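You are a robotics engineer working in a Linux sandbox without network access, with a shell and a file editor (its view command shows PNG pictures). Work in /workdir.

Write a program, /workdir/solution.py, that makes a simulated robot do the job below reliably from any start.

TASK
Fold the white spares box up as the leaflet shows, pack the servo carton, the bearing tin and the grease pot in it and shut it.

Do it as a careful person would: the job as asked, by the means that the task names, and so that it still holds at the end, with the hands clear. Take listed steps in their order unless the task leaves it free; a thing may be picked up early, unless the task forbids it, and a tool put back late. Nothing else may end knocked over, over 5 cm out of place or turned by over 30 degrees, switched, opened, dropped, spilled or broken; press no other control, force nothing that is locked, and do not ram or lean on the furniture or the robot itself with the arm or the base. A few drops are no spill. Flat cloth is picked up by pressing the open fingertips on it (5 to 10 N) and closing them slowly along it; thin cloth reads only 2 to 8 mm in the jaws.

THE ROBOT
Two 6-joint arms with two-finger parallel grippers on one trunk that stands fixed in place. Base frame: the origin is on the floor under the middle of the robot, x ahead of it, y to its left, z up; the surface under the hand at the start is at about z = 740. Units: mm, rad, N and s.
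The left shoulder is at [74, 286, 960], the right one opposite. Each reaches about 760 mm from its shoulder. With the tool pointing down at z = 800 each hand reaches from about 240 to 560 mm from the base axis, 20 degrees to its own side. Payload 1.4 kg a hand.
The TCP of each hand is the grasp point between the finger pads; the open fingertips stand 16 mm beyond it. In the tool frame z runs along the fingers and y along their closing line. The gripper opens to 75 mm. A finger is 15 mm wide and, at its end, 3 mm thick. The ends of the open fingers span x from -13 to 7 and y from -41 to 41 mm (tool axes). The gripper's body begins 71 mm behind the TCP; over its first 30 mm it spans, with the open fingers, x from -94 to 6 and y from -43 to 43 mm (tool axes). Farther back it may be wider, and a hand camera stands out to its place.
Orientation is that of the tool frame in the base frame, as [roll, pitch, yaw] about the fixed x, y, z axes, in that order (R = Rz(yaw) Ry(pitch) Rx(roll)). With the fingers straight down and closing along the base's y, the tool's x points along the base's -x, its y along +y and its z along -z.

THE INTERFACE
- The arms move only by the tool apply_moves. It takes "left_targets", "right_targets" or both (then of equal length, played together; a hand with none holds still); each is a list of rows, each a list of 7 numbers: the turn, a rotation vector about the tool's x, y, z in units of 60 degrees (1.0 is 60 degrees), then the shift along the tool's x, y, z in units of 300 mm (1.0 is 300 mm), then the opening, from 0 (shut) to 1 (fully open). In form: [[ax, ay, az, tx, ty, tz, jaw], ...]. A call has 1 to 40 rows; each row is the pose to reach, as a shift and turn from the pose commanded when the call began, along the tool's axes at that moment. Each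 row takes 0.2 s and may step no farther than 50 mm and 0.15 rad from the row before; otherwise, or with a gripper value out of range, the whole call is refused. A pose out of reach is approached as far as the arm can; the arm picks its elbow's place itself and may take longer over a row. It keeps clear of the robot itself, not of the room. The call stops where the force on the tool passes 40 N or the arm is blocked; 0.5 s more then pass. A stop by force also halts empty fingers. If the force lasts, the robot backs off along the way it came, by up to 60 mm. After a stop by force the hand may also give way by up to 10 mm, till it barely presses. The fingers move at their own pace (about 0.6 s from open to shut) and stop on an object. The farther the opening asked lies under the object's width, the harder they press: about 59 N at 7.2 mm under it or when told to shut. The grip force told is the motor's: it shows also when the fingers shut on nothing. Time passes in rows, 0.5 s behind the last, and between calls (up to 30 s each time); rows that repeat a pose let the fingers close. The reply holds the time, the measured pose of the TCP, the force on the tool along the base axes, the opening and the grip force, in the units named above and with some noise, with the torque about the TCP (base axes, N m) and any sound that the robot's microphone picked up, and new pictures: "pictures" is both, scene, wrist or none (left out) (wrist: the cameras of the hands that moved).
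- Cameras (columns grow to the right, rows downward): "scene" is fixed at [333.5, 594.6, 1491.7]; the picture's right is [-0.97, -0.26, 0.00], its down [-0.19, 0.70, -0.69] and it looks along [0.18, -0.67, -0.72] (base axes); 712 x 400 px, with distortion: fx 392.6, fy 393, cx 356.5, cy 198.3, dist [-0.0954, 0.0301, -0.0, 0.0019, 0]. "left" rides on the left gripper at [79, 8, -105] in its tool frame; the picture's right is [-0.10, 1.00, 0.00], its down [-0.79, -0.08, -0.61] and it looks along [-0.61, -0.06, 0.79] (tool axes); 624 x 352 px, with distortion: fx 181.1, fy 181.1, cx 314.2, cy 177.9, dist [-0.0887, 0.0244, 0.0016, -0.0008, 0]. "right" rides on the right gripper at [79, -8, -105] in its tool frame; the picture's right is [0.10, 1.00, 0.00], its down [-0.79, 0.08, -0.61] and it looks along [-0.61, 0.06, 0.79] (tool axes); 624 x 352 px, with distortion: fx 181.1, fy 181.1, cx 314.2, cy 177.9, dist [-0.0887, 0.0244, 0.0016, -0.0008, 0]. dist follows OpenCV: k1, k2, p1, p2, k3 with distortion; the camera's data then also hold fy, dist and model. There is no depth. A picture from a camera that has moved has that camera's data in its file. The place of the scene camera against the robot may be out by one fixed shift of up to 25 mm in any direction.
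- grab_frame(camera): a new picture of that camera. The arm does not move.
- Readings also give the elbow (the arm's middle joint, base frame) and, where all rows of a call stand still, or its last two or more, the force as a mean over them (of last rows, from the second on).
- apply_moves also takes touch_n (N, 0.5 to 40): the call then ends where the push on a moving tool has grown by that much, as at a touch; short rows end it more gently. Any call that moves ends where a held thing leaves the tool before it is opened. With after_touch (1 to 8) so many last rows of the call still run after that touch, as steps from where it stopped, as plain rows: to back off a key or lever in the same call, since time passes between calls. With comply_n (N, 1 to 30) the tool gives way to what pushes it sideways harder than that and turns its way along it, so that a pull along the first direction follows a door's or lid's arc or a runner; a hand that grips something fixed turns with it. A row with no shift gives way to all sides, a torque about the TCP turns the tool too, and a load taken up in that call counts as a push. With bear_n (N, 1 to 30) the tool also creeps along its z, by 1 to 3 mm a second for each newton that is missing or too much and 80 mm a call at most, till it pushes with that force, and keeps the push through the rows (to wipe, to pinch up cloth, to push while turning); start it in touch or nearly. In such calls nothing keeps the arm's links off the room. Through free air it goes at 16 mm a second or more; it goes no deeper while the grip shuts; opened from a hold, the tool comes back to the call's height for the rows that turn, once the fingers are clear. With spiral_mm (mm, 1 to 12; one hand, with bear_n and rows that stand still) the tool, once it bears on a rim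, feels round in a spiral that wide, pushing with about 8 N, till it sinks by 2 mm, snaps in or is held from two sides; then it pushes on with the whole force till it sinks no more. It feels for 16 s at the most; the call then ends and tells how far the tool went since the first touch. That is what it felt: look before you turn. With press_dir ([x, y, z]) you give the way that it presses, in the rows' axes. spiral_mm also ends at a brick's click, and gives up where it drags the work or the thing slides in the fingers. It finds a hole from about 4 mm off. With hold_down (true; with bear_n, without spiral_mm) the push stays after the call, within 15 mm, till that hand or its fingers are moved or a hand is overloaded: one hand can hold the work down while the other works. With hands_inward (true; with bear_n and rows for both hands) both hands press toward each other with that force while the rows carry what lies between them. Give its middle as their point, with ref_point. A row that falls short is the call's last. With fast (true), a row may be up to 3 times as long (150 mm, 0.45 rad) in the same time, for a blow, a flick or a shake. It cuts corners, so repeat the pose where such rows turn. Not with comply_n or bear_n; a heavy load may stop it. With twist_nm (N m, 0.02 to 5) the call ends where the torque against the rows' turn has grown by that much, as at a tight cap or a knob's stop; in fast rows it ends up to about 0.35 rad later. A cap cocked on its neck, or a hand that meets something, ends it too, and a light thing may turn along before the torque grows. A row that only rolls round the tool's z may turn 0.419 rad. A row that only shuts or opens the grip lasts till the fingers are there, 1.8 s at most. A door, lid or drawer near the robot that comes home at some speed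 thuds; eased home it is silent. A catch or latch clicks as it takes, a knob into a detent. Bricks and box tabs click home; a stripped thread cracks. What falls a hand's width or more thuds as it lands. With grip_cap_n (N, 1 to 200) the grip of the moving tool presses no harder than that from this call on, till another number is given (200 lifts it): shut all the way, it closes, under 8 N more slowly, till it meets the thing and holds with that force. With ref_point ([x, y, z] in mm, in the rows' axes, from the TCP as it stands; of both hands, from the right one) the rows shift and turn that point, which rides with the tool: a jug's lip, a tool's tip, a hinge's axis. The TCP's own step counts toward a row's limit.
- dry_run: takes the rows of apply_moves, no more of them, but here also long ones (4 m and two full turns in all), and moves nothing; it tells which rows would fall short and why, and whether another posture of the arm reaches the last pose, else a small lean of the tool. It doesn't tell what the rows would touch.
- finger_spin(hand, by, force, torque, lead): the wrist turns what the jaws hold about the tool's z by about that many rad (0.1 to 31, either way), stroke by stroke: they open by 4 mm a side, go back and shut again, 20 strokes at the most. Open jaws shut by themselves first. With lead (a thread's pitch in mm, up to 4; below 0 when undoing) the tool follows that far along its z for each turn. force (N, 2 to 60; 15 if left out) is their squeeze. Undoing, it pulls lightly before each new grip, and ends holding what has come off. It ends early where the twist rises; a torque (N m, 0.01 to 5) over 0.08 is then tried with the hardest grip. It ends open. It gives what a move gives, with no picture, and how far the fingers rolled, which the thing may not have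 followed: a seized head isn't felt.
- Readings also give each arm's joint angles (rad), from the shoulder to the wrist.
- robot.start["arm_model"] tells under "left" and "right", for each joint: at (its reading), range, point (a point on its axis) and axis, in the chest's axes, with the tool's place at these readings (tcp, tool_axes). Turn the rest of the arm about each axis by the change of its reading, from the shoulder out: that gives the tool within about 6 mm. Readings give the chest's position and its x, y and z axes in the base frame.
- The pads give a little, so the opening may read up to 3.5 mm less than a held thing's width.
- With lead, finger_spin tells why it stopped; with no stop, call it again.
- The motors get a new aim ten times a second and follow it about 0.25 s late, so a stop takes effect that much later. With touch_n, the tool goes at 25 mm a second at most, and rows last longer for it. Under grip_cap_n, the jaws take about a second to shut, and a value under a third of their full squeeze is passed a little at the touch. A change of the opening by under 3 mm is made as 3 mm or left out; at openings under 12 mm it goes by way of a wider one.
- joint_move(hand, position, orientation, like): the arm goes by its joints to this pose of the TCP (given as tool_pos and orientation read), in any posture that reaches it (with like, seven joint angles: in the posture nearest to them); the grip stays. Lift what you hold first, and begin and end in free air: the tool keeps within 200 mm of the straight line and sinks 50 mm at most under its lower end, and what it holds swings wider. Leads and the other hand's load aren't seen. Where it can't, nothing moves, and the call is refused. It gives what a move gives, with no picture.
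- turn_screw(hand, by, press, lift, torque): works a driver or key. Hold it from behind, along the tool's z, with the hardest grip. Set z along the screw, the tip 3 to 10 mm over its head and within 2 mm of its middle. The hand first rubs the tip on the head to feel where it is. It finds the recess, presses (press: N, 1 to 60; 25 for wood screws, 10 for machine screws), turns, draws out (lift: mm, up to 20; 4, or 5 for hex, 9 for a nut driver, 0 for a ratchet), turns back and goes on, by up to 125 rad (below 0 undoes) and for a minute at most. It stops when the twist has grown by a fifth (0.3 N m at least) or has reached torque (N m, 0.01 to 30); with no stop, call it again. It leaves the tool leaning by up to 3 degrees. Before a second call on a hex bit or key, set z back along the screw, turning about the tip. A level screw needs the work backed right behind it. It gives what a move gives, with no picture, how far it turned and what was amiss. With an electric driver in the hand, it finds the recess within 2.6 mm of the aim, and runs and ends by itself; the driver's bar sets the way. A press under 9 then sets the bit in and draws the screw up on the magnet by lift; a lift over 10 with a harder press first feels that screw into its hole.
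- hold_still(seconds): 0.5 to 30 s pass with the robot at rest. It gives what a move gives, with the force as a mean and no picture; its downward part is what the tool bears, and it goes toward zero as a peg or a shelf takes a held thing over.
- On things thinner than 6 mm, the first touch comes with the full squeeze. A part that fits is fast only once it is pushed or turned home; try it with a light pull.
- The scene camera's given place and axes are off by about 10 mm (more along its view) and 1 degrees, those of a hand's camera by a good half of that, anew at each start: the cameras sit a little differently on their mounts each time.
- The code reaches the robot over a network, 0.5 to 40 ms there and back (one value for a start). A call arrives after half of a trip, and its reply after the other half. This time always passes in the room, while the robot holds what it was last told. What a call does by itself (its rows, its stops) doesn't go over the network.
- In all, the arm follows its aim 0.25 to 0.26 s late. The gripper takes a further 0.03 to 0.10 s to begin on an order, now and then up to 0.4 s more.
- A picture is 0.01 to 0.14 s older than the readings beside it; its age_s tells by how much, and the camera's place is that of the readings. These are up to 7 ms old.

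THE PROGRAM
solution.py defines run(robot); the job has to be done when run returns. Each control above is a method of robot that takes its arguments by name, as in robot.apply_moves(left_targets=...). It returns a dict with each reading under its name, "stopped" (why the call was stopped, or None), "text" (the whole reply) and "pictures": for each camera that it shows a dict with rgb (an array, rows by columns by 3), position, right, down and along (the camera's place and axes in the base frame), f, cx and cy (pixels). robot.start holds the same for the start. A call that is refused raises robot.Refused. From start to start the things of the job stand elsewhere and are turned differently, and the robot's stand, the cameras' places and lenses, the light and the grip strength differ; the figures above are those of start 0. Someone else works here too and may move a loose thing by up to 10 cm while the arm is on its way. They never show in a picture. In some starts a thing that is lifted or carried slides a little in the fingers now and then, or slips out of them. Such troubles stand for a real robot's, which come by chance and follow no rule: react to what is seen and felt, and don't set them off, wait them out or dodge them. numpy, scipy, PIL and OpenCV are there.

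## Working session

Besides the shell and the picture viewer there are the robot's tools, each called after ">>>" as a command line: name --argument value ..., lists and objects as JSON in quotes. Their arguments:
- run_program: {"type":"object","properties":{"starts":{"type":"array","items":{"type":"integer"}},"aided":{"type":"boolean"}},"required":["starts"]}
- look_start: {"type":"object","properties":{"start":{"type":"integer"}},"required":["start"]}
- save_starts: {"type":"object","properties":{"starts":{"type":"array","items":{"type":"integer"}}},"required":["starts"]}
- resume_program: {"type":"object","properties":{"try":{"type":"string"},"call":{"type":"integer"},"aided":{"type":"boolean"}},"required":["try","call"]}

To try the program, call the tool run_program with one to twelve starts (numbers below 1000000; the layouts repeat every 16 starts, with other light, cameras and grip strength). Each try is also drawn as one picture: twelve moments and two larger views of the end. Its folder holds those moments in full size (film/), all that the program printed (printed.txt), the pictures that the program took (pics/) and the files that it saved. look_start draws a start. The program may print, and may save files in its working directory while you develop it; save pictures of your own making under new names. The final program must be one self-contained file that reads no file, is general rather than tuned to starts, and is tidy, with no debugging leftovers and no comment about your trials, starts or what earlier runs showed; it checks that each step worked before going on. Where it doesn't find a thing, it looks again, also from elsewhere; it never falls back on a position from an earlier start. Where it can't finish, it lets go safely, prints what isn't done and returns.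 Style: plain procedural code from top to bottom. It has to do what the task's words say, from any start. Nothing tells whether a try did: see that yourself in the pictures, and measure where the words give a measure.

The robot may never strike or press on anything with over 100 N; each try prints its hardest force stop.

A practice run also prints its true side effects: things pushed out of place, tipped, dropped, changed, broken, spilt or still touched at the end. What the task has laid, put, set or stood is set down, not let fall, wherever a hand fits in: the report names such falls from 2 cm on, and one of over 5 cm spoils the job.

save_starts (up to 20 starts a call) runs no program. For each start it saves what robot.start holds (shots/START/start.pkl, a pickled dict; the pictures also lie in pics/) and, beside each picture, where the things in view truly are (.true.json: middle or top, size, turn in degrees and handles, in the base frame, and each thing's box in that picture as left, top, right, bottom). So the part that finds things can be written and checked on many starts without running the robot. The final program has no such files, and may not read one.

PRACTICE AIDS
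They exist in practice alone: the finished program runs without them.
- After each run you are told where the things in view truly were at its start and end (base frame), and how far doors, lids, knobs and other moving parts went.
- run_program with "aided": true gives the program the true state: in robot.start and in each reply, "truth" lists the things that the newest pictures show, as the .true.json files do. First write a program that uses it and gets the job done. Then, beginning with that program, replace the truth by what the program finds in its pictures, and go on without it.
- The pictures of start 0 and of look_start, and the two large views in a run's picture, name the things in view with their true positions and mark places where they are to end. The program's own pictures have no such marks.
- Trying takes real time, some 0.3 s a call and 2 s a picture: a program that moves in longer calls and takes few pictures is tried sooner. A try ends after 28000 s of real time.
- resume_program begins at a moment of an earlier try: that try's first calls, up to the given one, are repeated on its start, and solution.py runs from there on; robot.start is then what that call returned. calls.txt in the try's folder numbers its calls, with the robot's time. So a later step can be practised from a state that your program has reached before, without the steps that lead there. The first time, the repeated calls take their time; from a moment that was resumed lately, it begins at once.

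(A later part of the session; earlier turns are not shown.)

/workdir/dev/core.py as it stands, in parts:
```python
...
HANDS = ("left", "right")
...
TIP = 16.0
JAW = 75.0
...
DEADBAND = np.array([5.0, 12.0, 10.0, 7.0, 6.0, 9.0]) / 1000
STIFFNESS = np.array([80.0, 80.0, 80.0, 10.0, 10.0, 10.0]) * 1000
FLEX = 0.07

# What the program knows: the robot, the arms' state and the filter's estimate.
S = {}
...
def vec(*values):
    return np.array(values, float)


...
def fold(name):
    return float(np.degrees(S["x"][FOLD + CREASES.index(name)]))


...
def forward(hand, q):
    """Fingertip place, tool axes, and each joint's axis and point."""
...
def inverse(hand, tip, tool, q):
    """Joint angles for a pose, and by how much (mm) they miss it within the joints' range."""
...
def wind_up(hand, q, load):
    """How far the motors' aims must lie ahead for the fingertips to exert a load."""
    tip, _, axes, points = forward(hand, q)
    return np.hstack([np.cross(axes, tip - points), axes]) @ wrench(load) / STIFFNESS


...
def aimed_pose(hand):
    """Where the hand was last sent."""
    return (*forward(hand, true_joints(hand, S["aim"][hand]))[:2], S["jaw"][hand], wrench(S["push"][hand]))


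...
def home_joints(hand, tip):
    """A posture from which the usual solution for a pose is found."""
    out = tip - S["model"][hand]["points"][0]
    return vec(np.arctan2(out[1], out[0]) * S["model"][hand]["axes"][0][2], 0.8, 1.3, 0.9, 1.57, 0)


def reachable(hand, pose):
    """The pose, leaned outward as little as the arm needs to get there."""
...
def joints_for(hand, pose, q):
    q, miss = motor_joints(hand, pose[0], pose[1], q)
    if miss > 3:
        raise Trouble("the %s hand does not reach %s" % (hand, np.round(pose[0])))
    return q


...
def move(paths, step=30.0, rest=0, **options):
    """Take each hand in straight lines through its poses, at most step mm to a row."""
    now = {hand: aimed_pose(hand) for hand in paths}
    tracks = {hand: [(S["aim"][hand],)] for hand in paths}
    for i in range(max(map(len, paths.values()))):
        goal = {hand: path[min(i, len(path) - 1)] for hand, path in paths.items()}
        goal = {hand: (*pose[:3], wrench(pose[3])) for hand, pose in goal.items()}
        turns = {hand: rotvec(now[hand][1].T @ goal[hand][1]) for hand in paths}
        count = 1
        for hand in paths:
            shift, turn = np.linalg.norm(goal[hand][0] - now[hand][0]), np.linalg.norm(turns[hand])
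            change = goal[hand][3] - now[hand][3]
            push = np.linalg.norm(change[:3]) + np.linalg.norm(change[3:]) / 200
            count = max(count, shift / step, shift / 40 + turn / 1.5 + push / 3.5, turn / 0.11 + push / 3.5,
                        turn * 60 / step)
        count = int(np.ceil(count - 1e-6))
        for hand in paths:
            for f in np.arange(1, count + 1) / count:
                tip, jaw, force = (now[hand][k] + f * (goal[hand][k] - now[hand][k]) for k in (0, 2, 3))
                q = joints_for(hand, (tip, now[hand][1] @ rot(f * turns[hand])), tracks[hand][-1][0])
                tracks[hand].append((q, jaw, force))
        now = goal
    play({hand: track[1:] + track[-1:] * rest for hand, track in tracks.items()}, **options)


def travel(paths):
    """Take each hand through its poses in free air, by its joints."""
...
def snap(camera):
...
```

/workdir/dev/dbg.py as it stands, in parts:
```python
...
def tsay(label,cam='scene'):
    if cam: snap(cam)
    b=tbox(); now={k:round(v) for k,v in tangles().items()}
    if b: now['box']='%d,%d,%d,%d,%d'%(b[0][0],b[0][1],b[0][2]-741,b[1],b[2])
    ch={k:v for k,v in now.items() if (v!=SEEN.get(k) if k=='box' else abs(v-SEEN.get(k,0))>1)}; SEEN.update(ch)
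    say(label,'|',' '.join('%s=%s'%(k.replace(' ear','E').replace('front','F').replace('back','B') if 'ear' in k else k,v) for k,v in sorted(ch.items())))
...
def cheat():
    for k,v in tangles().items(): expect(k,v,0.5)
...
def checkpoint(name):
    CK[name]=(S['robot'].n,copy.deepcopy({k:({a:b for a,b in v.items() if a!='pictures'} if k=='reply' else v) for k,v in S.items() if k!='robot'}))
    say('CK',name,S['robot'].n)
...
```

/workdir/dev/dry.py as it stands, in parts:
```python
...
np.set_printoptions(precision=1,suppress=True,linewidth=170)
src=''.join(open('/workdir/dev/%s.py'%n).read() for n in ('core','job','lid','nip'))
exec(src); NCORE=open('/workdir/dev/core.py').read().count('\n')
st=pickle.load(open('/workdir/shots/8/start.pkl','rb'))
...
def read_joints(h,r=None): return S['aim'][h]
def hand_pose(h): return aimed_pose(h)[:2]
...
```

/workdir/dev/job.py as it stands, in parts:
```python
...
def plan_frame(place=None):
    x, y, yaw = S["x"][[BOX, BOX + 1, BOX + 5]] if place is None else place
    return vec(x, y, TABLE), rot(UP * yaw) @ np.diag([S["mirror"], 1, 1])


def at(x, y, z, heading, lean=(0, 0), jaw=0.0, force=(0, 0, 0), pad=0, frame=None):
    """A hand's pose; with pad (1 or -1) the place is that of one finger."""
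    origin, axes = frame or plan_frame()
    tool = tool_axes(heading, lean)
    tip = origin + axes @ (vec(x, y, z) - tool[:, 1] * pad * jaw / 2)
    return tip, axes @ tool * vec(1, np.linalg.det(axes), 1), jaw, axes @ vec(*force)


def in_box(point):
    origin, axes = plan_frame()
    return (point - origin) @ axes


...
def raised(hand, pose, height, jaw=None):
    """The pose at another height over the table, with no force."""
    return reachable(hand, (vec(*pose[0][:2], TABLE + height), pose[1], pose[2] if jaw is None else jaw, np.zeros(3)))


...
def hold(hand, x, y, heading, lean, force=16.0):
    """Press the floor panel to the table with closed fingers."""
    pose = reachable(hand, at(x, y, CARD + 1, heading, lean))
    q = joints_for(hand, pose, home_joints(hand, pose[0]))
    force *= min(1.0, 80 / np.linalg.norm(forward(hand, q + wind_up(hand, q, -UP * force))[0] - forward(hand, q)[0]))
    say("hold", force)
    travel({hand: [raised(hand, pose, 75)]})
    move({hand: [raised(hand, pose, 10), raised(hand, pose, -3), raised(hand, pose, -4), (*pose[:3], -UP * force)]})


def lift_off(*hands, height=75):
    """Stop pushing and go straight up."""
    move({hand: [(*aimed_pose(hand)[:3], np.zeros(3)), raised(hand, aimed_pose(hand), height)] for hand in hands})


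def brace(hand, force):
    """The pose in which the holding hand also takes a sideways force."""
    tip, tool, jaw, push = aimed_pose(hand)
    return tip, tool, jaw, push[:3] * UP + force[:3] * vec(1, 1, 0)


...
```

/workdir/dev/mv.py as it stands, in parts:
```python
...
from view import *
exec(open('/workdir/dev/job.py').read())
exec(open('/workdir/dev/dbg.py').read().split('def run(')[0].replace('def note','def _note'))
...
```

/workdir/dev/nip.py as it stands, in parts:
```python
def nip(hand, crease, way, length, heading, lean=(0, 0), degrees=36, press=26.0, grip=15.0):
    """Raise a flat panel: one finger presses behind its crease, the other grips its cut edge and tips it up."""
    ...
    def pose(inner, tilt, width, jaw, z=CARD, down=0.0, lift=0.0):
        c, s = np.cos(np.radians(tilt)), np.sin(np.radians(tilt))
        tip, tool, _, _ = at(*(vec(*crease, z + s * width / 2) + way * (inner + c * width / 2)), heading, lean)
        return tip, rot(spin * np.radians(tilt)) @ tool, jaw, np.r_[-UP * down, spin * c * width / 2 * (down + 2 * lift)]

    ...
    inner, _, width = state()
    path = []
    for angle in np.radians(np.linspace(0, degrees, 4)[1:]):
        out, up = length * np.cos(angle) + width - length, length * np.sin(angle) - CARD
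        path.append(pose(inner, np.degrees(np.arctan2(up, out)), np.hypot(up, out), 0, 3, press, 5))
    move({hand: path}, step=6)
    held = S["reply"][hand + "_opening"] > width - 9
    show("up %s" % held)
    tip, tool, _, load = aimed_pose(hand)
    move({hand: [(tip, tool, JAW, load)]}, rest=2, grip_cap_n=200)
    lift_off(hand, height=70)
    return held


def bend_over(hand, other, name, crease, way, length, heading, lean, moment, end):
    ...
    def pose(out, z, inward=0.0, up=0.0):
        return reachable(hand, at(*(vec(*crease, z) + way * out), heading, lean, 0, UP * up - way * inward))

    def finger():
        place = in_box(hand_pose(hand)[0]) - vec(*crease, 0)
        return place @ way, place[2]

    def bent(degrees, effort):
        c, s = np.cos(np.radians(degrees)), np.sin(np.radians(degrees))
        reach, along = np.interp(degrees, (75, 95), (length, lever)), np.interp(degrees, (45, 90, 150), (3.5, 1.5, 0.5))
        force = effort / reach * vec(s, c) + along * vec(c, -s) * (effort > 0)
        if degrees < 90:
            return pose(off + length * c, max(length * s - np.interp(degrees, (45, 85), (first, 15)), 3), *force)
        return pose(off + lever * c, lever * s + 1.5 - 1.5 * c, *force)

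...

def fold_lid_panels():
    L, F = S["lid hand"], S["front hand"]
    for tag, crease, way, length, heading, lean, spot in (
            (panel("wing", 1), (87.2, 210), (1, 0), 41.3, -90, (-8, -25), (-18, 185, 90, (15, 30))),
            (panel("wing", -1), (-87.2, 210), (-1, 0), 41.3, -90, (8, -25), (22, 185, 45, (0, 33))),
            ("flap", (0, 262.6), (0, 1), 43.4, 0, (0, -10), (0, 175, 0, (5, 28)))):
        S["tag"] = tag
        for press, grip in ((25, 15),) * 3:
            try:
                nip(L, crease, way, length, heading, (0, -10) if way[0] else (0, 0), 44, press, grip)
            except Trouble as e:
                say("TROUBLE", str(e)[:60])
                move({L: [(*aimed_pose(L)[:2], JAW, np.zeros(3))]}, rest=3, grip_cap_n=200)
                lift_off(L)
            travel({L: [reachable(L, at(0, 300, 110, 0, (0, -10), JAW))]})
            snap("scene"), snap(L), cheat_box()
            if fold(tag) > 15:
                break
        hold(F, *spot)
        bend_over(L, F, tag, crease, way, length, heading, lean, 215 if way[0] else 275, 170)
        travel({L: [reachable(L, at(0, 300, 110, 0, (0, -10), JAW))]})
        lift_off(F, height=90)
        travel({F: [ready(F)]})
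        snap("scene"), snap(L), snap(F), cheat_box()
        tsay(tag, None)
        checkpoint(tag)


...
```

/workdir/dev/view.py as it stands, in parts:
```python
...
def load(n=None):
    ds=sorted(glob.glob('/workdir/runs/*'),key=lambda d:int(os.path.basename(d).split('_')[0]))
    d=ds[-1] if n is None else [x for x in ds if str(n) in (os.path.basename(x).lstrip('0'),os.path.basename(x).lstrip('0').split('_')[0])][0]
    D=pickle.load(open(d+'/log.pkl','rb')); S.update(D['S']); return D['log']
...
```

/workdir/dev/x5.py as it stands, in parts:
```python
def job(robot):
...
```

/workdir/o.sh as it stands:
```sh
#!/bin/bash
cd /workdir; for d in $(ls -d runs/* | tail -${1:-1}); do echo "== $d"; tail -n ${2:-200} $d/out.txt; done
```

View /workdir/runs/038_start0/film.png

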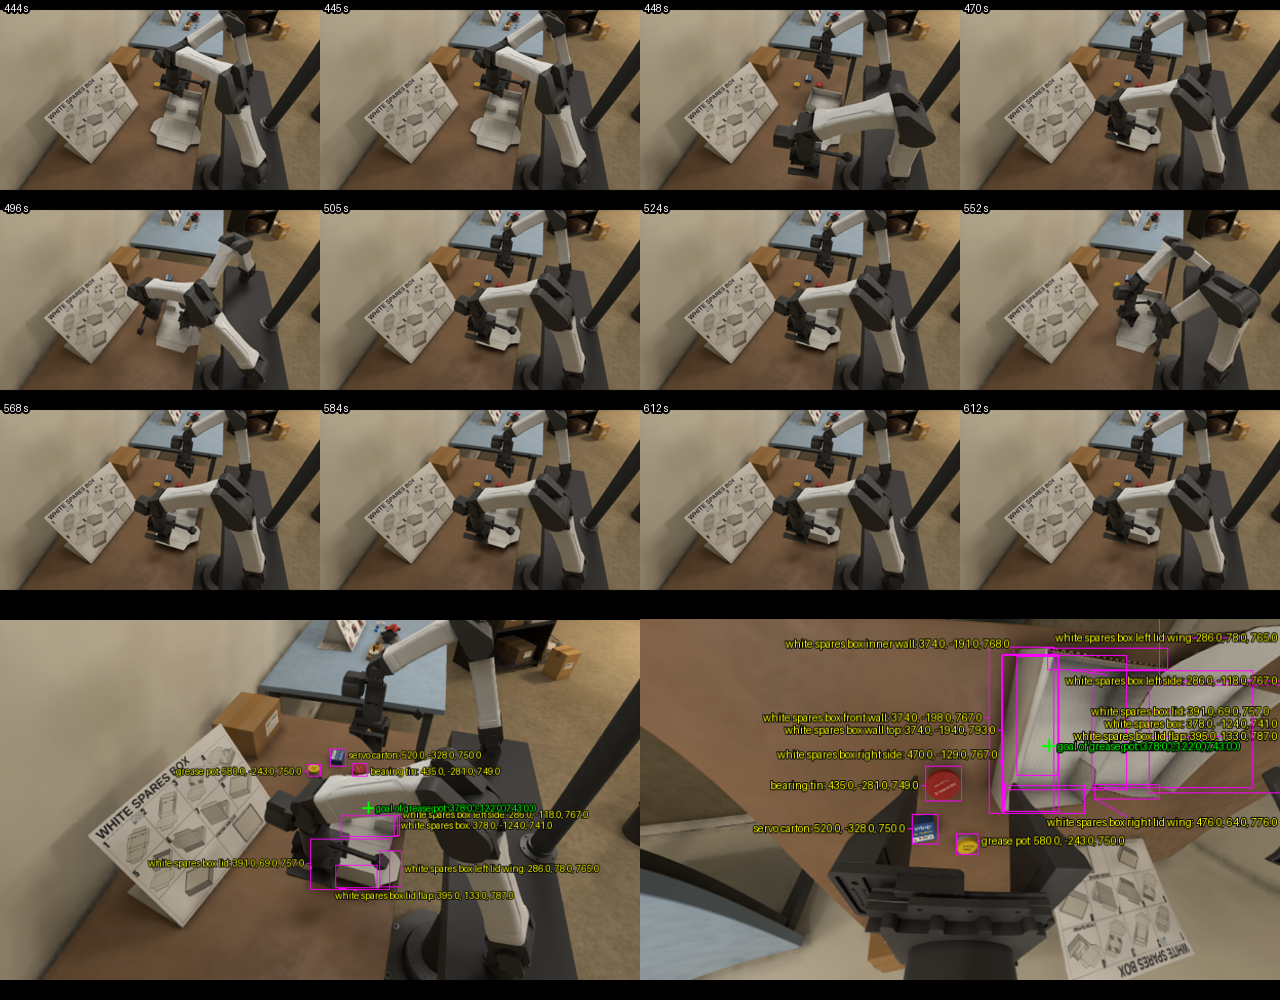

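```bash
cd /workdir && cat > /tmp/st.py <<'E'
import sys; sys.path.insert(0,'dev')
from view import *
rows=[]
for n in (21,24,25,31,33,34,37,38):
    L=load(n)
    for e in L:
        if e['kind']=='move' and not e['reply']['stopped']:
            r=e['reply']
            for h in HANDS:
                q=read_joints(h,r); qs,miss=inverse(h,*e['sent'][h],q)
                if miss>1: continue
                tip,tool,ax,P=forward(h,q); tcp=tip-tool[:,2]*TIP
                tau=-(np.cross(ax,tcp-P)@np.array(r[h+'_force'])+ax@np.array(r[h+'_torque'])*1000)
                rows.append((h=='left',qs-q,tau,q,n))
D=np.array([r[1] for r in rows]); T=np.array([r[2] for r in rows]); H=np.array([r[0] for r in rows])
for h in (0,1):
  for j in range(6):
    s=(H==h)&(np.abs(D[:,j])>0.02)
    if s.sum()>5:
        k=(T[s,j]@D[s,j])/(D[s,j]@D[s,j]); print(h,j+1,s.sum(),'k %.1f'%(k/1000),'rms %.0f'%np.std(T[s,j]-k*D[s,j]),'max lead %.2f'%np.abs(D[s,j]).max())
L=load(38)
for e in L:
    if e['kind']=='move' and e['tag']=='wing-' and 544<e['reply']['clock']<549:
        r=e['reply']; h='left'; q=read_joints(h,r); qs,_=inverse(h,*e['sent'][h],q); tip,tool,ax,P=forward(h,q)
        J=np.cross(ax,tip-P); tau=(qs-q)*STIFFNESS; print(r['left_force'],r['left_torque'],'lsq force',np.linalg.lstsq(J/DEADBAND[:,None]/STIFFNESS[:,None],tau/DEADBAND/STIFFNESS,rcond=None)[0],'tau',tau); 
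print(J,in_box(tip) if 0 else '')
E
python3 /tmp/st.py
```

```text
0 1 61 k 69.9 rms 287 max lead 0.04
0 2 213 k 73.8 rms 827 max lead 0.13
0 3 169 k 73.2 rms 806 max lead 0.07
0 4 191 k 10.3 rms 308 max lead 0.19
0 5 174 k 10.2 rms 138 max lead 0.13
0 6 103 k 9.2 rms 47 max lead 0.05
1 1 47 k 63.6 rms 436 max lead 0.04
1 2 211 k 76.7 rms 626 max lead 0.13
1 3 239 k 77.6 rms 558 max lead 0.09
1 4 221 k 11.4 rms 309 max lead 0.24
1 5 225 k 11.5 rms 160 max lead 0.15
1 6 147 k 10.9 rms 81 max lead 0.07
[-12.2, 2.5, 4.4] [-0.04, 0.05, 0.06] lsq force [10.  -1.6 -1.8] tau [-2108.3  -834.9 -3703.4 -2010.9  1081.3  -544.7]
[-14.0, 3.8, 6.0] [0.0, 0.02, 0.04] lsq force [10.9 -1.8 -2.2] tau [-2163.8  -858.6 -4118.7 -2165.4  1182.4  -582.2]
[-13.8, 2.7, 7.5] [0.0, 0.07, 0.07] lsq force [11.8 -2.3 -3. ] tau [-2292.4  -757.3 -4443.3 -2368.6  1251.1  -602.8]
[-14.5, 3.0, 8.8] [0.08, 0.05, 0.08] lsq force [11.8 -2.4 -3.1] tau [-2317.2  -774.3 -4388.4 -2376.8  1240.   -630.9]
[-13.7, 3.4, 8.3] [0.04, 0.03, 0.03] lsq force [11.8 -2.3 -3. ] tau [-2514.7  -560.7 -4487.1 -2375.1  1236.1  -648.5]
[-15.1, 3.3, 8.6] [0.06, 0.02, 0.04] lsq force [11.8 -2.3 -3. ] tau [-2524.8  -514.6 -4547.7 -2365.6  1236.9  -649.4]
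[[-210.7 -206.3   -0. ]
 [-145.5  124.3 -273.7]
 [-342.5  292.7 -223.3]
 [-189.   161.5  -71.9]
 [ 126.6  132.3  -24. ]
 [ -43.8   -3.2   -2.9]] 
```

```bash
cd /workdir
python3 - <<'E'
s=open('/workdir/dev/core.py').read()
s=s.replace("STIFFNESS = np.array([80.0, 80.0, 80.0, 10.0, 10.0, 10.0])","STIFFNESS = np.array([76.0, 76.0, 76.0, 10.7, 10.7, 10.0])")
s=s.replace('''                tracks[hand].append((q, jaw, force))
''','''                lead = np.linalg.norm(forward(hand, q + wind_up(hand, q, force))[0] - forward(hand, q)[0])
                tracks[hand].append((q, jaw, force * MOST_LEAD / max(lead, MOST_LEAD)))
''').replace("FLEX = 0.07\n","FLEX = 0.07\nMOST_LEAD = 88.0\n")
open('/workdir/dev/core.py','w').write(s)
s=open('/workdir/dev/job.py').read()
i=s.index("    q = joints_for(hand, pose, home_joints(hand, pose[0]))\n    force *="); j=s.index("    travel({hand: [raised(hand, pose, 75)]})\n    move({hand: [raised(hand, pose, 10)")
s=s[:i]+s[j:]
open('/workdir/dev/job.py','w').write(s)
s=open('/workdir/dev/nip.py').read()
s=s.replace('''    tip, tool, _, load = aimed_pose(hand)
    move({hand: [(tip, tool, JAW, load)]}, rest=2, grip_cap_n=200)
''','''    move({hand: [(*aimed_pose(hand)[:2], JAW, np.zeros(3))]}, grip_cap_n=200)
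''')
i=s.index('    def bent('); j=s.index('def fold_lid_panels')
s=s[:i]+'''    def spot(degrees):
        c, s = np.cos(np.radians(degrees)), np.sin(np.radians(degrees))
        if degrees < 90:
            return off + length * c, max(length * s - np.interp(degrees, (65, 90), (first, 15)), 3)
        return off + lever * c, lever * s + 1.5 - 1.5 * c

    def push(degrees, effort):
        c, s = np.cos(np.radians(degrees)), np.sin(np.radians(degrees))
        reach, along = np.interp(degrees, (75, 95), (length, lever)), np.interp(degrees, (35, 70), (2.5, 0.7))
        return effort / reach * vec(s, c) + along * vec(c, -s)

    def go(goal):
        move({hand: [goal], other: [brace(other, -0.5 * goal[3])]}, step=8, rest=1)

    edge = length * np.cos(np.radians(angle))
    travel({hand: [pose(edge + 14, 70)]})
    move({hand: [pose(edge + 14, 3), pose(edge, 3, 2.5)]}, step=10, rest=1)
    off = np.clip(finger()[0] - edge, -3, 7)
    tsay("  touch %s off %.1f" % (np.round(finger()), off), None)
    effort, aim, lift = 0.45 * moment, angle, 0.0
    for _ in range(20):
        aim = min(max(angle + 18, aim), end)
        go(pose(*spot(aim), *push((angle + aim) / 2, effort) + vec(0, lift)))
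        out, z = finger()
        angle = np.degrees(max(np.arccos(np.clip((out - off) / length, -1, 1)) * (out > off), np.arctan2(z - 1.5, out - off) % (2 * np.pi)))
        tsay("  aim %.0f m%.0f l%.1f got %.0f %s F%s" % (aim, effort, lift, angle, np.round([out - off, z]), np.round(S["reply"][hand + "_force"] @ plan_frame()[1])), None)
        if angle > end - 6 or np.hypot(out - off, z) > length + 4:
            break
        effort = np.clip(effort + 1.6 * (aim - angle - 4), 0.3 * moment, 1.5 * moment)
        lift = np.clip(lift + 0.2 * (spot(aim)[1] - z), -3, 4) if angle < 60 else lift / 2
    go(pose(*spot(min(angle, end))))
    back = [pose(*spot(a)) for a in (130, 90) if a < angle]
    move({hand: back + [pose(spot(min(angle, 60))[0] + 8, spot(min(angle, 90))[1]), pose(edge + 8 if angle < 90 else off + 28, 75)]}, step=10)
    tsay("  off", None)


'''+s[j:]
s=s.replace("if fold(tag) > 15:","if fold(tag) > 19:").replace("def fold_lid_panels():","def fold_lid_panels(only=None):").replace('''        S["tag"] = tag
        for press''','''        if only and tag != only:
            continue
        S["tag"] = tag
        for press''').replace("            try:\n                nip(L","            if fold(tag) > 19:\n                break\n            try:\n                nip(L")
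s+='''

def near_wing():
    fold_lid_panels("wing-")
'''
open('/workdir/dev/nip.py','w').write(s)
E
python3 dev/dry.py 'setf(side=90,front=90,top=83,inner=96,front_ear=90,back_ear=90,wing=17,flap=17);fold_lid_panels()' 384 -110 -1 1 | sed 's/[lr]:\(wing\|flap\)[^ ]* \?//g';./mk.sh dev/core.py dev/job.py dev/lid.py dev/nip.py dev/x5.py dev/dbg.py && ./rs.py 38 end near_wing
```

```text
wing+        86s joint=20(l4) far=-585(lj5) 
wing-        84s beam=27(C:lbody) far=-480(rfback) 
flap         68s joint=23(l4) far=-467(lj5) 
try 038_start0 call 381
```

>>> resume_program --try "038_start0" --call 381 --aided true

```text
start 0: the program ran to its end; ended at 648 s after 24 calls; force stops 0; side effects: none; picture: runs/039_start0/film.png
truly, at the start (base frame, mm): white spares box middle [419.0, -33.0, 741.0], turned 28.0 degrees; servo carton middle [520.0, -328.0, 750.0], turned 93.0 degrees; white spares box inside top [418.0, -31.0, 743.0], turned 28.0 degrees; bearing tin middle [435.0, -281.0, 749.0], turned -64.0 degrees; grease pot middle [580.0, -243.0, 750.0], turned -107.0 degrees; white spares box left back ear middle [269.0, -1.0, 741.0], turned to 0.0 degrees (shut 90.0, open 0.0); white spares box left lid wing middle [231.0, 90.0, 741.0], turned to 0.0 degrees (shut 90.0, open 0.0); white spares box back wall middle [372.0, 55.0, 741.0], turned to -0.0 degrees (shut 90.0, open 0.0); white spares box lid middle [326.0, 138.0, 741.0], turned to -0.0 degrees (shut 90.0, open 0.0); white spares box left front ear middle [364.0, -177.0, 741.0], turned to -0.0 degrees (shut 90.0, open 0.0); white spares box left side middle [316.0, -89.0, 741.0], turned to 0.0 degrees (shut 90.0, open 0.0); white spares box lid flap middle [284.0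, 217.0, 741.0], turned to 0.0 degrees (shut 90.0, open 0.0); white spares box right lid wing middle [418.0, 191.0, 741.0], turned to 0.0 degrees (shut 90.0, open 0.0); white spares box right back ear middle [475.0, 110.0, 741.0], turned to 0.0 degrees (shut 90.0, open 0.0); white spares box wall top middle [480.0, -146.0, 741.0], turned to -0.0 degrees (shut 90.0, open 0.0); white spares box inner wall middle [494.0, -171.0, 741.0], turned to -0.0 degrees (shut 90.0, open 0.0)
truly, at the end (base frame, mm): white spares box middle [378.0, -123.0, 741.0], turned -4.0 degrees; servo carton middle [520.0, -328.0, 750.0], turned 93.0 degrees; white spares box inside top [379.0, -122.0, 743.0], turned -4.0 degrees; bearing tin middle [435.0, -281.0, 749.0], turned -64.0 degrees; grease pot middle [580.0, -243.0, 750.0], turned -107.0 degrees; white spares box lid flap middle [395.0, 133.0, 788.0], turned to 93.5 degrees (shut 90.0, open 0.0); white spares box wall top middle [374.0, -194.0, 793.0], turned to 82.4 degrees (shut 90.0, open 0.0); white spares box front wall middle [374.0, -198.0, 767.0], turned to 89.5 degrees (shut 90.0, open 0.0); white spares box inner wall middle [374.0, -191.0, 768.0], turned to 96.8 degrees (shut 90.0, open 0.0); white spares box right front ear middle [437.0, -198.0, 768.0], turned to 89.6 degrees (shut 90.0, open 0.0); white spares box left front ear middle [311.0, -190.0, 768.0], turned to 89.6 degrees (shut 90.0, open 0.0); white spares box lid middle [391.0, 69.0, 758.0], turned to 1.0 degrees (shut 90.0, open 0.0); white spares box right lid wing middle [476.0, 64.0, 777.0], turned to 94.2 degrees (shut 90.0, open 0.0); white spares box left lid wing middle [305.0, 75.0, 777.0], turned to 93.0 degrees (shut 90.0, open 0.0); white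 spares box right side middle [470.0, -129.0, 767.0], turned to 88.8 degrees (shut 90.0, open 0.0); white spares box left side middle [287.0, -118.0, 767.0], turned to 88.8 degrees (shut 90.0, open 0.0)
truly, parts that move: white spares box left back ear turns from 90 (shut) to 0 (open) degrees: 0 at the start, 0 to 92.1 on the way, 91.6 at the end; white spares box left lid wing turns from 90 (shut) to 0 (open) degrees: 0 at the start, 0 to 172 on the way, 93 at the end; white spares box back wall turns from 90 (shut) to 0 (open) degrees: -0 at the start, -0 to 7.2 on the way, 7.2 at the end; white spares box lid turns from 90 (shut) to 0 (open) degrees: -0 at the start, -0 to 1 on the way, 1 at the end; white spares box left front ear turns from 90 (shut) to 0 (open) degrees: -0 at the start, -0 to 89.6 on the way, 89.6 at the end; white spares box left side turns from 90 (shut) to 0 (open) degrees: 0 at the start, 0 to 89 on the way, 88.8 at the end; white spares box lid flap turns from 90 (shut) to 0 (open) degrees: 0 at the start, 0 to 172 on the way, 93.5 at the end; white spares box right lid wing turns from 90 (shut) to 0 (open) degrees: 0 at the start, 0 to 172 on the way, 94.2 at the end
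```

```bash
cd /workdir && ./o.sh
```

```text
== runs/039_start0
  touch [48.  1.] off 7.0 | back=6 BE+=93 BE-=92 box=378,-123,9,-4,7 flap=94 inner=97 side+=89 side-=89 top=82 wing+=94 wing-=25
  aim 43 m97 l0.0 got 35 [34. 13.] F[-5.  2.  0.] | wing-=32
  aim 53 m103 l0.2 got 39 [32. 16.] F[-6.  0. -1.] | wing-=37
  aim 57 m119 l0.8 got 44 [30. 18.] F[-6.  2.  0.] | wing-=41
  aim 62 m134 l1.2 got 49 [27. 21.] F[-6.  2. -0.] | wing-=47
  aim 67 m148 l1.3 got 52 [25. 23.] F[-6.  2.  1.] | wing-=51
  aim 70 m165 l1.3 got 56 [23. 24.] F[-9.  3.  4.] | wing-=55
  aim 74 m182 l1.3 got 59 [21. 26.] F[-9.  3.  5.] | wing-=58
  aim 77 m199 l1.2 got 61 [20. 26.] F[-10.   3.   8.] | wing-=60
  aim 79 m218 l0.6 got 90 [ 0. 31.] F[-4.  3.  3.] | box=379,-123,9,-4,7 wing-=89
  aim 108 m195 l0.3 got 128 [-21.  29.] F[-6.  1.  1.] | wing-=131
  aim 146 m156 l0.2 got 153 [-32.  18.] F[-4.  1.  4.] | wing-=159
  aim 170 m137 l0.1 got 165 [-34.  11.] F[-3.  1.  8.] | wing-=172
  off | wing-=93
wing- | box=378,-123,0,-4,0 front=90 FE+=90 FE-=90
CK wing- 405
CK end 405
```

```bash
cd /workdir
python3 - <<'E'
s=open('/workdir/dev/nip.py').read()
s=s.replace("np.interp(degrees, (65, 90), (first, 15))","np.interp(degrees, (72, 90), (first, 15))")
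s=s.replace("        effort = np.clip(effort + 1.6","        if 30 < angle < 70:\n            first = np.clip(length * np.sin(np.radians(angle)) - z, 9, 16)\n        effort = np.clip(effort + 1.6")
open('/workdir/dev/nip.py','w').write(s)
E
cat > dev/shut.py <<'E'


def way2(degrees):
    return vec(np.cos(np.radians(degrees)), np.sin(np.radians(degrees)))


def grip_front(hand, force=6.0):
    def pose(z, jaw, down=0.0):
        return reachable(hand, at(0, -70.6, z, 0, (0, 0), jaw, (0, 0, -down)))

    travel({hand: [pose(80, 45)]})
    move({hand: [pose(20, 45)]})
    move({hand: [pose(20, 5)]}, rest=4)
    move({hand: [pose(20, 5, force)]})


def let_go(hand, height=85):
    move({hand: [(*aimed_pose(hand)[:2], 30, np.zeros(3))]}, rest=2)
    lift_off(hand, height=height)


def shut():
    hand, other = S["lid hand"], S["front hand"]
    S["tag"] = "shut"
    grip_front(other)

    def pose(y, z, forward=0.0, up=0.0, lean=45):
        return reachable(hand, at(0, y, z, 0, (0, -lean), 0, (0, -forward, up)))

    travel({hand: [pose(300, 80)]})
    move({hand: [pose(295, 6), pose(250, 6)]}, step=15)
    tsay("under", None)
    for a in (20, 40, 60, 80, 100):
        c, s = way2(a)
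        move({hand: [pose(74 + 160 * c + 3 * s, 160 * s - max(45 - a, 0) * 0.7, 1.4 * s, 1.4 * c)]}, step=20, rest=1)
        tsay("  %d %s" % (a, np.round(in_box(hand_pose(hand)[0]))), None)
    move({hand: [pose(*(vec(74, 0) + 160 * way2(a))) for a in (85, 70, 55, 42)] + [pose(245, 135)]}, step=20)
    snap(hand), snap("scene"), cheat()
    tsay("let go", None)
    checkpoint("half")
    shut2()


def shut2():
    hand, other = S["lid hand"], S["front hand"]

    def cradle(total, back=None, share=1.0, out=0.0, width=26, elevation=None, down=0.0):
        back = min(total, 91) if back is None else back
        elevation = np.clip(total - 45, 42, 112) if elevation is None else elevation
        corner = vec(74.1, 1.5) + 51 * way2(back) + 137.5 * way2(total) + 2 * way2(total - 45)
        q, p = width * way2(total - elevation)
        y, z = corner + (q * way2(total + 90) - p * way2(total)) / 2 + out * way2(elevation)
        force = (np.interp(total, (50, 90, 105, 118), (0.3, 1.6, 2.2, 0)) * way2(total + 90) - np.interp(total, (100, 118), (1.5, 0)) * way2(total)
                 + np.interp(total, (105, 118, 140, 180), (0, 4.5, 3, 2.2)) * vec(-0.1, -1))
        return reachable(hand, at(0, y, z, 0, (0, elevation - 90), width, (0, *(share * force - vec(0, down)))))

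    def go(label, *poses):
        move({hand: list(poses)}, step=12, rest=1)
        tsay("  %s miss %s" % (label, np.round(in_box(hand_pose(hand)[0]) - in_box(aimed_pose(hand)[0]))), None)

    start = fold("back") + fold("lid")
    move({hand: [cradle(start - 3, fold("back"), 0, 35, 40)]})
    go("in", cradle(start - 3, fold("back"), 0, 0, 40), cradle(start + 8, fold("back") + 8))
    for t in (75, 95, 112):
        go(t, cradle(t))
    snap(other), snap("scene")
    let_go(other, 25)
    move({other: [reachable(other, at(0, -80, 70, 0, (0, 5), 30)), reachable(other, at(0, -190, 75, 0, (0, 35), JAW))]})
    tsay("alone", None)
    checkpoint("cradled")
    for t, b in ((125, 91), (138, 90), (148, 89), (156, 87), (163, 85), (169, 85), (175, 87)):
        go(t, cradle(t, b))
        if t in (148, 163):
            snap(other)
    snap(other)
    go("level", cradle(179, 90, elevation=92))
    go("press", cradle(181, 91, elevation=90, down=10))
    snap(other)
    checkpoint("pressed")
    lift_off(hand, height=130)
    tsay("free")
    S["reply"] = S["robot"].hold_still(seconds=5)
    snap(other)
    tsay("later")
E
sed -i "s/('core','job','lid','nip')/('core','job','lid','nip','shut')/" dev/dry.py
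python3 dev/dry.py 'setf(side=90,front=90,top=83,inner=96,front_ear=90,back_ear=90,wing=93,flap=93,back=47);shut()' 384 -108 -2 1 ;./mk.sh dev/core.py dev/job.py dev/lid.py dev/nip.py dev/shut.py dev/x5.py dev/dbg.py && ./rs.py 39 end shut
```

```text
TROUBLE the left hand does not reach [ 382. -160.  795.] [('shut', 671), ('shut2', 707), ('go', 688), ('move', -353), ('joints_for', -436)]
shut         40s arms=23(fback/wrist) joint=8(l4@shut2:702<shut:671) far=-491(lj5) r:front=-10(finger@grip_front:644<shut:655) r:top=-11(finger@grip_front:644<shut:655) r:inner=-11(finger@grip_front:643<shut:655) l:lid=-9(finger@shut:667) l:flap=-11(finger@shut:667) l:top=3(tip@shut2:706<shut:671) l:inner=3(tip@shut2:706<shut:671)
try 039_start0 call 405
```

```bash
cd /workdir && ls && ls dev runs | head -100 && wc -l dev/*.py
```

```text
dev
mk.sh
o.sh
pics
rs.py
runs
shots
solution.py
start0
dev:
cam.py
core.py
dbg.py
dry.py
e1.py
e2.py
fitarm.py
fitguard.py
flat.py
gaps.py
job.py
kin.py
lib0.py
lid.py
mv.py
nip.py
pair.py
res.pkl
shut.py
tops.py
view.py
x0.py
x1.py
x2.py
x3.py
x4.py
x5.py
x6.py
x7.py
x8.py
x9.py

runs:
002_start0
003_start14
004_start14
005_start7
006_start7
007_start7
008_start7
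009_start14
010_start7
011_start7
012_start7
013_start8
014_start8
015_start0
015_start14
016_start0
017_start0
018_start0
019_start0
020_start0
021_start0
022_start0
023_start0
024_start0
025_start0
026_start0
027_start0
028_start0
029_start0
030_start0
031_start0
032_start0
033_start0
034_start0
035_start0
036_start0
037_start0
038_start0
039_start0
     7 dev/cam.py
   703 dev/core.py
    67 dev/dbg.py
    83 dev/dry.py
    17 dev/e1.py
    29 dev/e2.py
    32 dev/fitarm.py
    45 dev/fitguard.py
    42 dev/flat.py
    17 dev/gaps.py
   380 dev/job.py
    27 dev/kin.py
    65 dev/lib0.py
    95 dev/lid.py
    13 dev/mv.py
   155 dev/nip.py
    20 dev/pair.py
    84 dev/shut.py
    15 dev/tops.py
    56 dev/view.py
    72 dev/x0.py
    34 dev/x1.py
    37 dev/x2.py
    24 dev/x3.py
    32 dev/x4.py
     8 dev/x5.py
    31 dev/x6.py
    34 dev/x7.py
    23 dev/x8.py
    18 dev/x9.py
  2265 total
```

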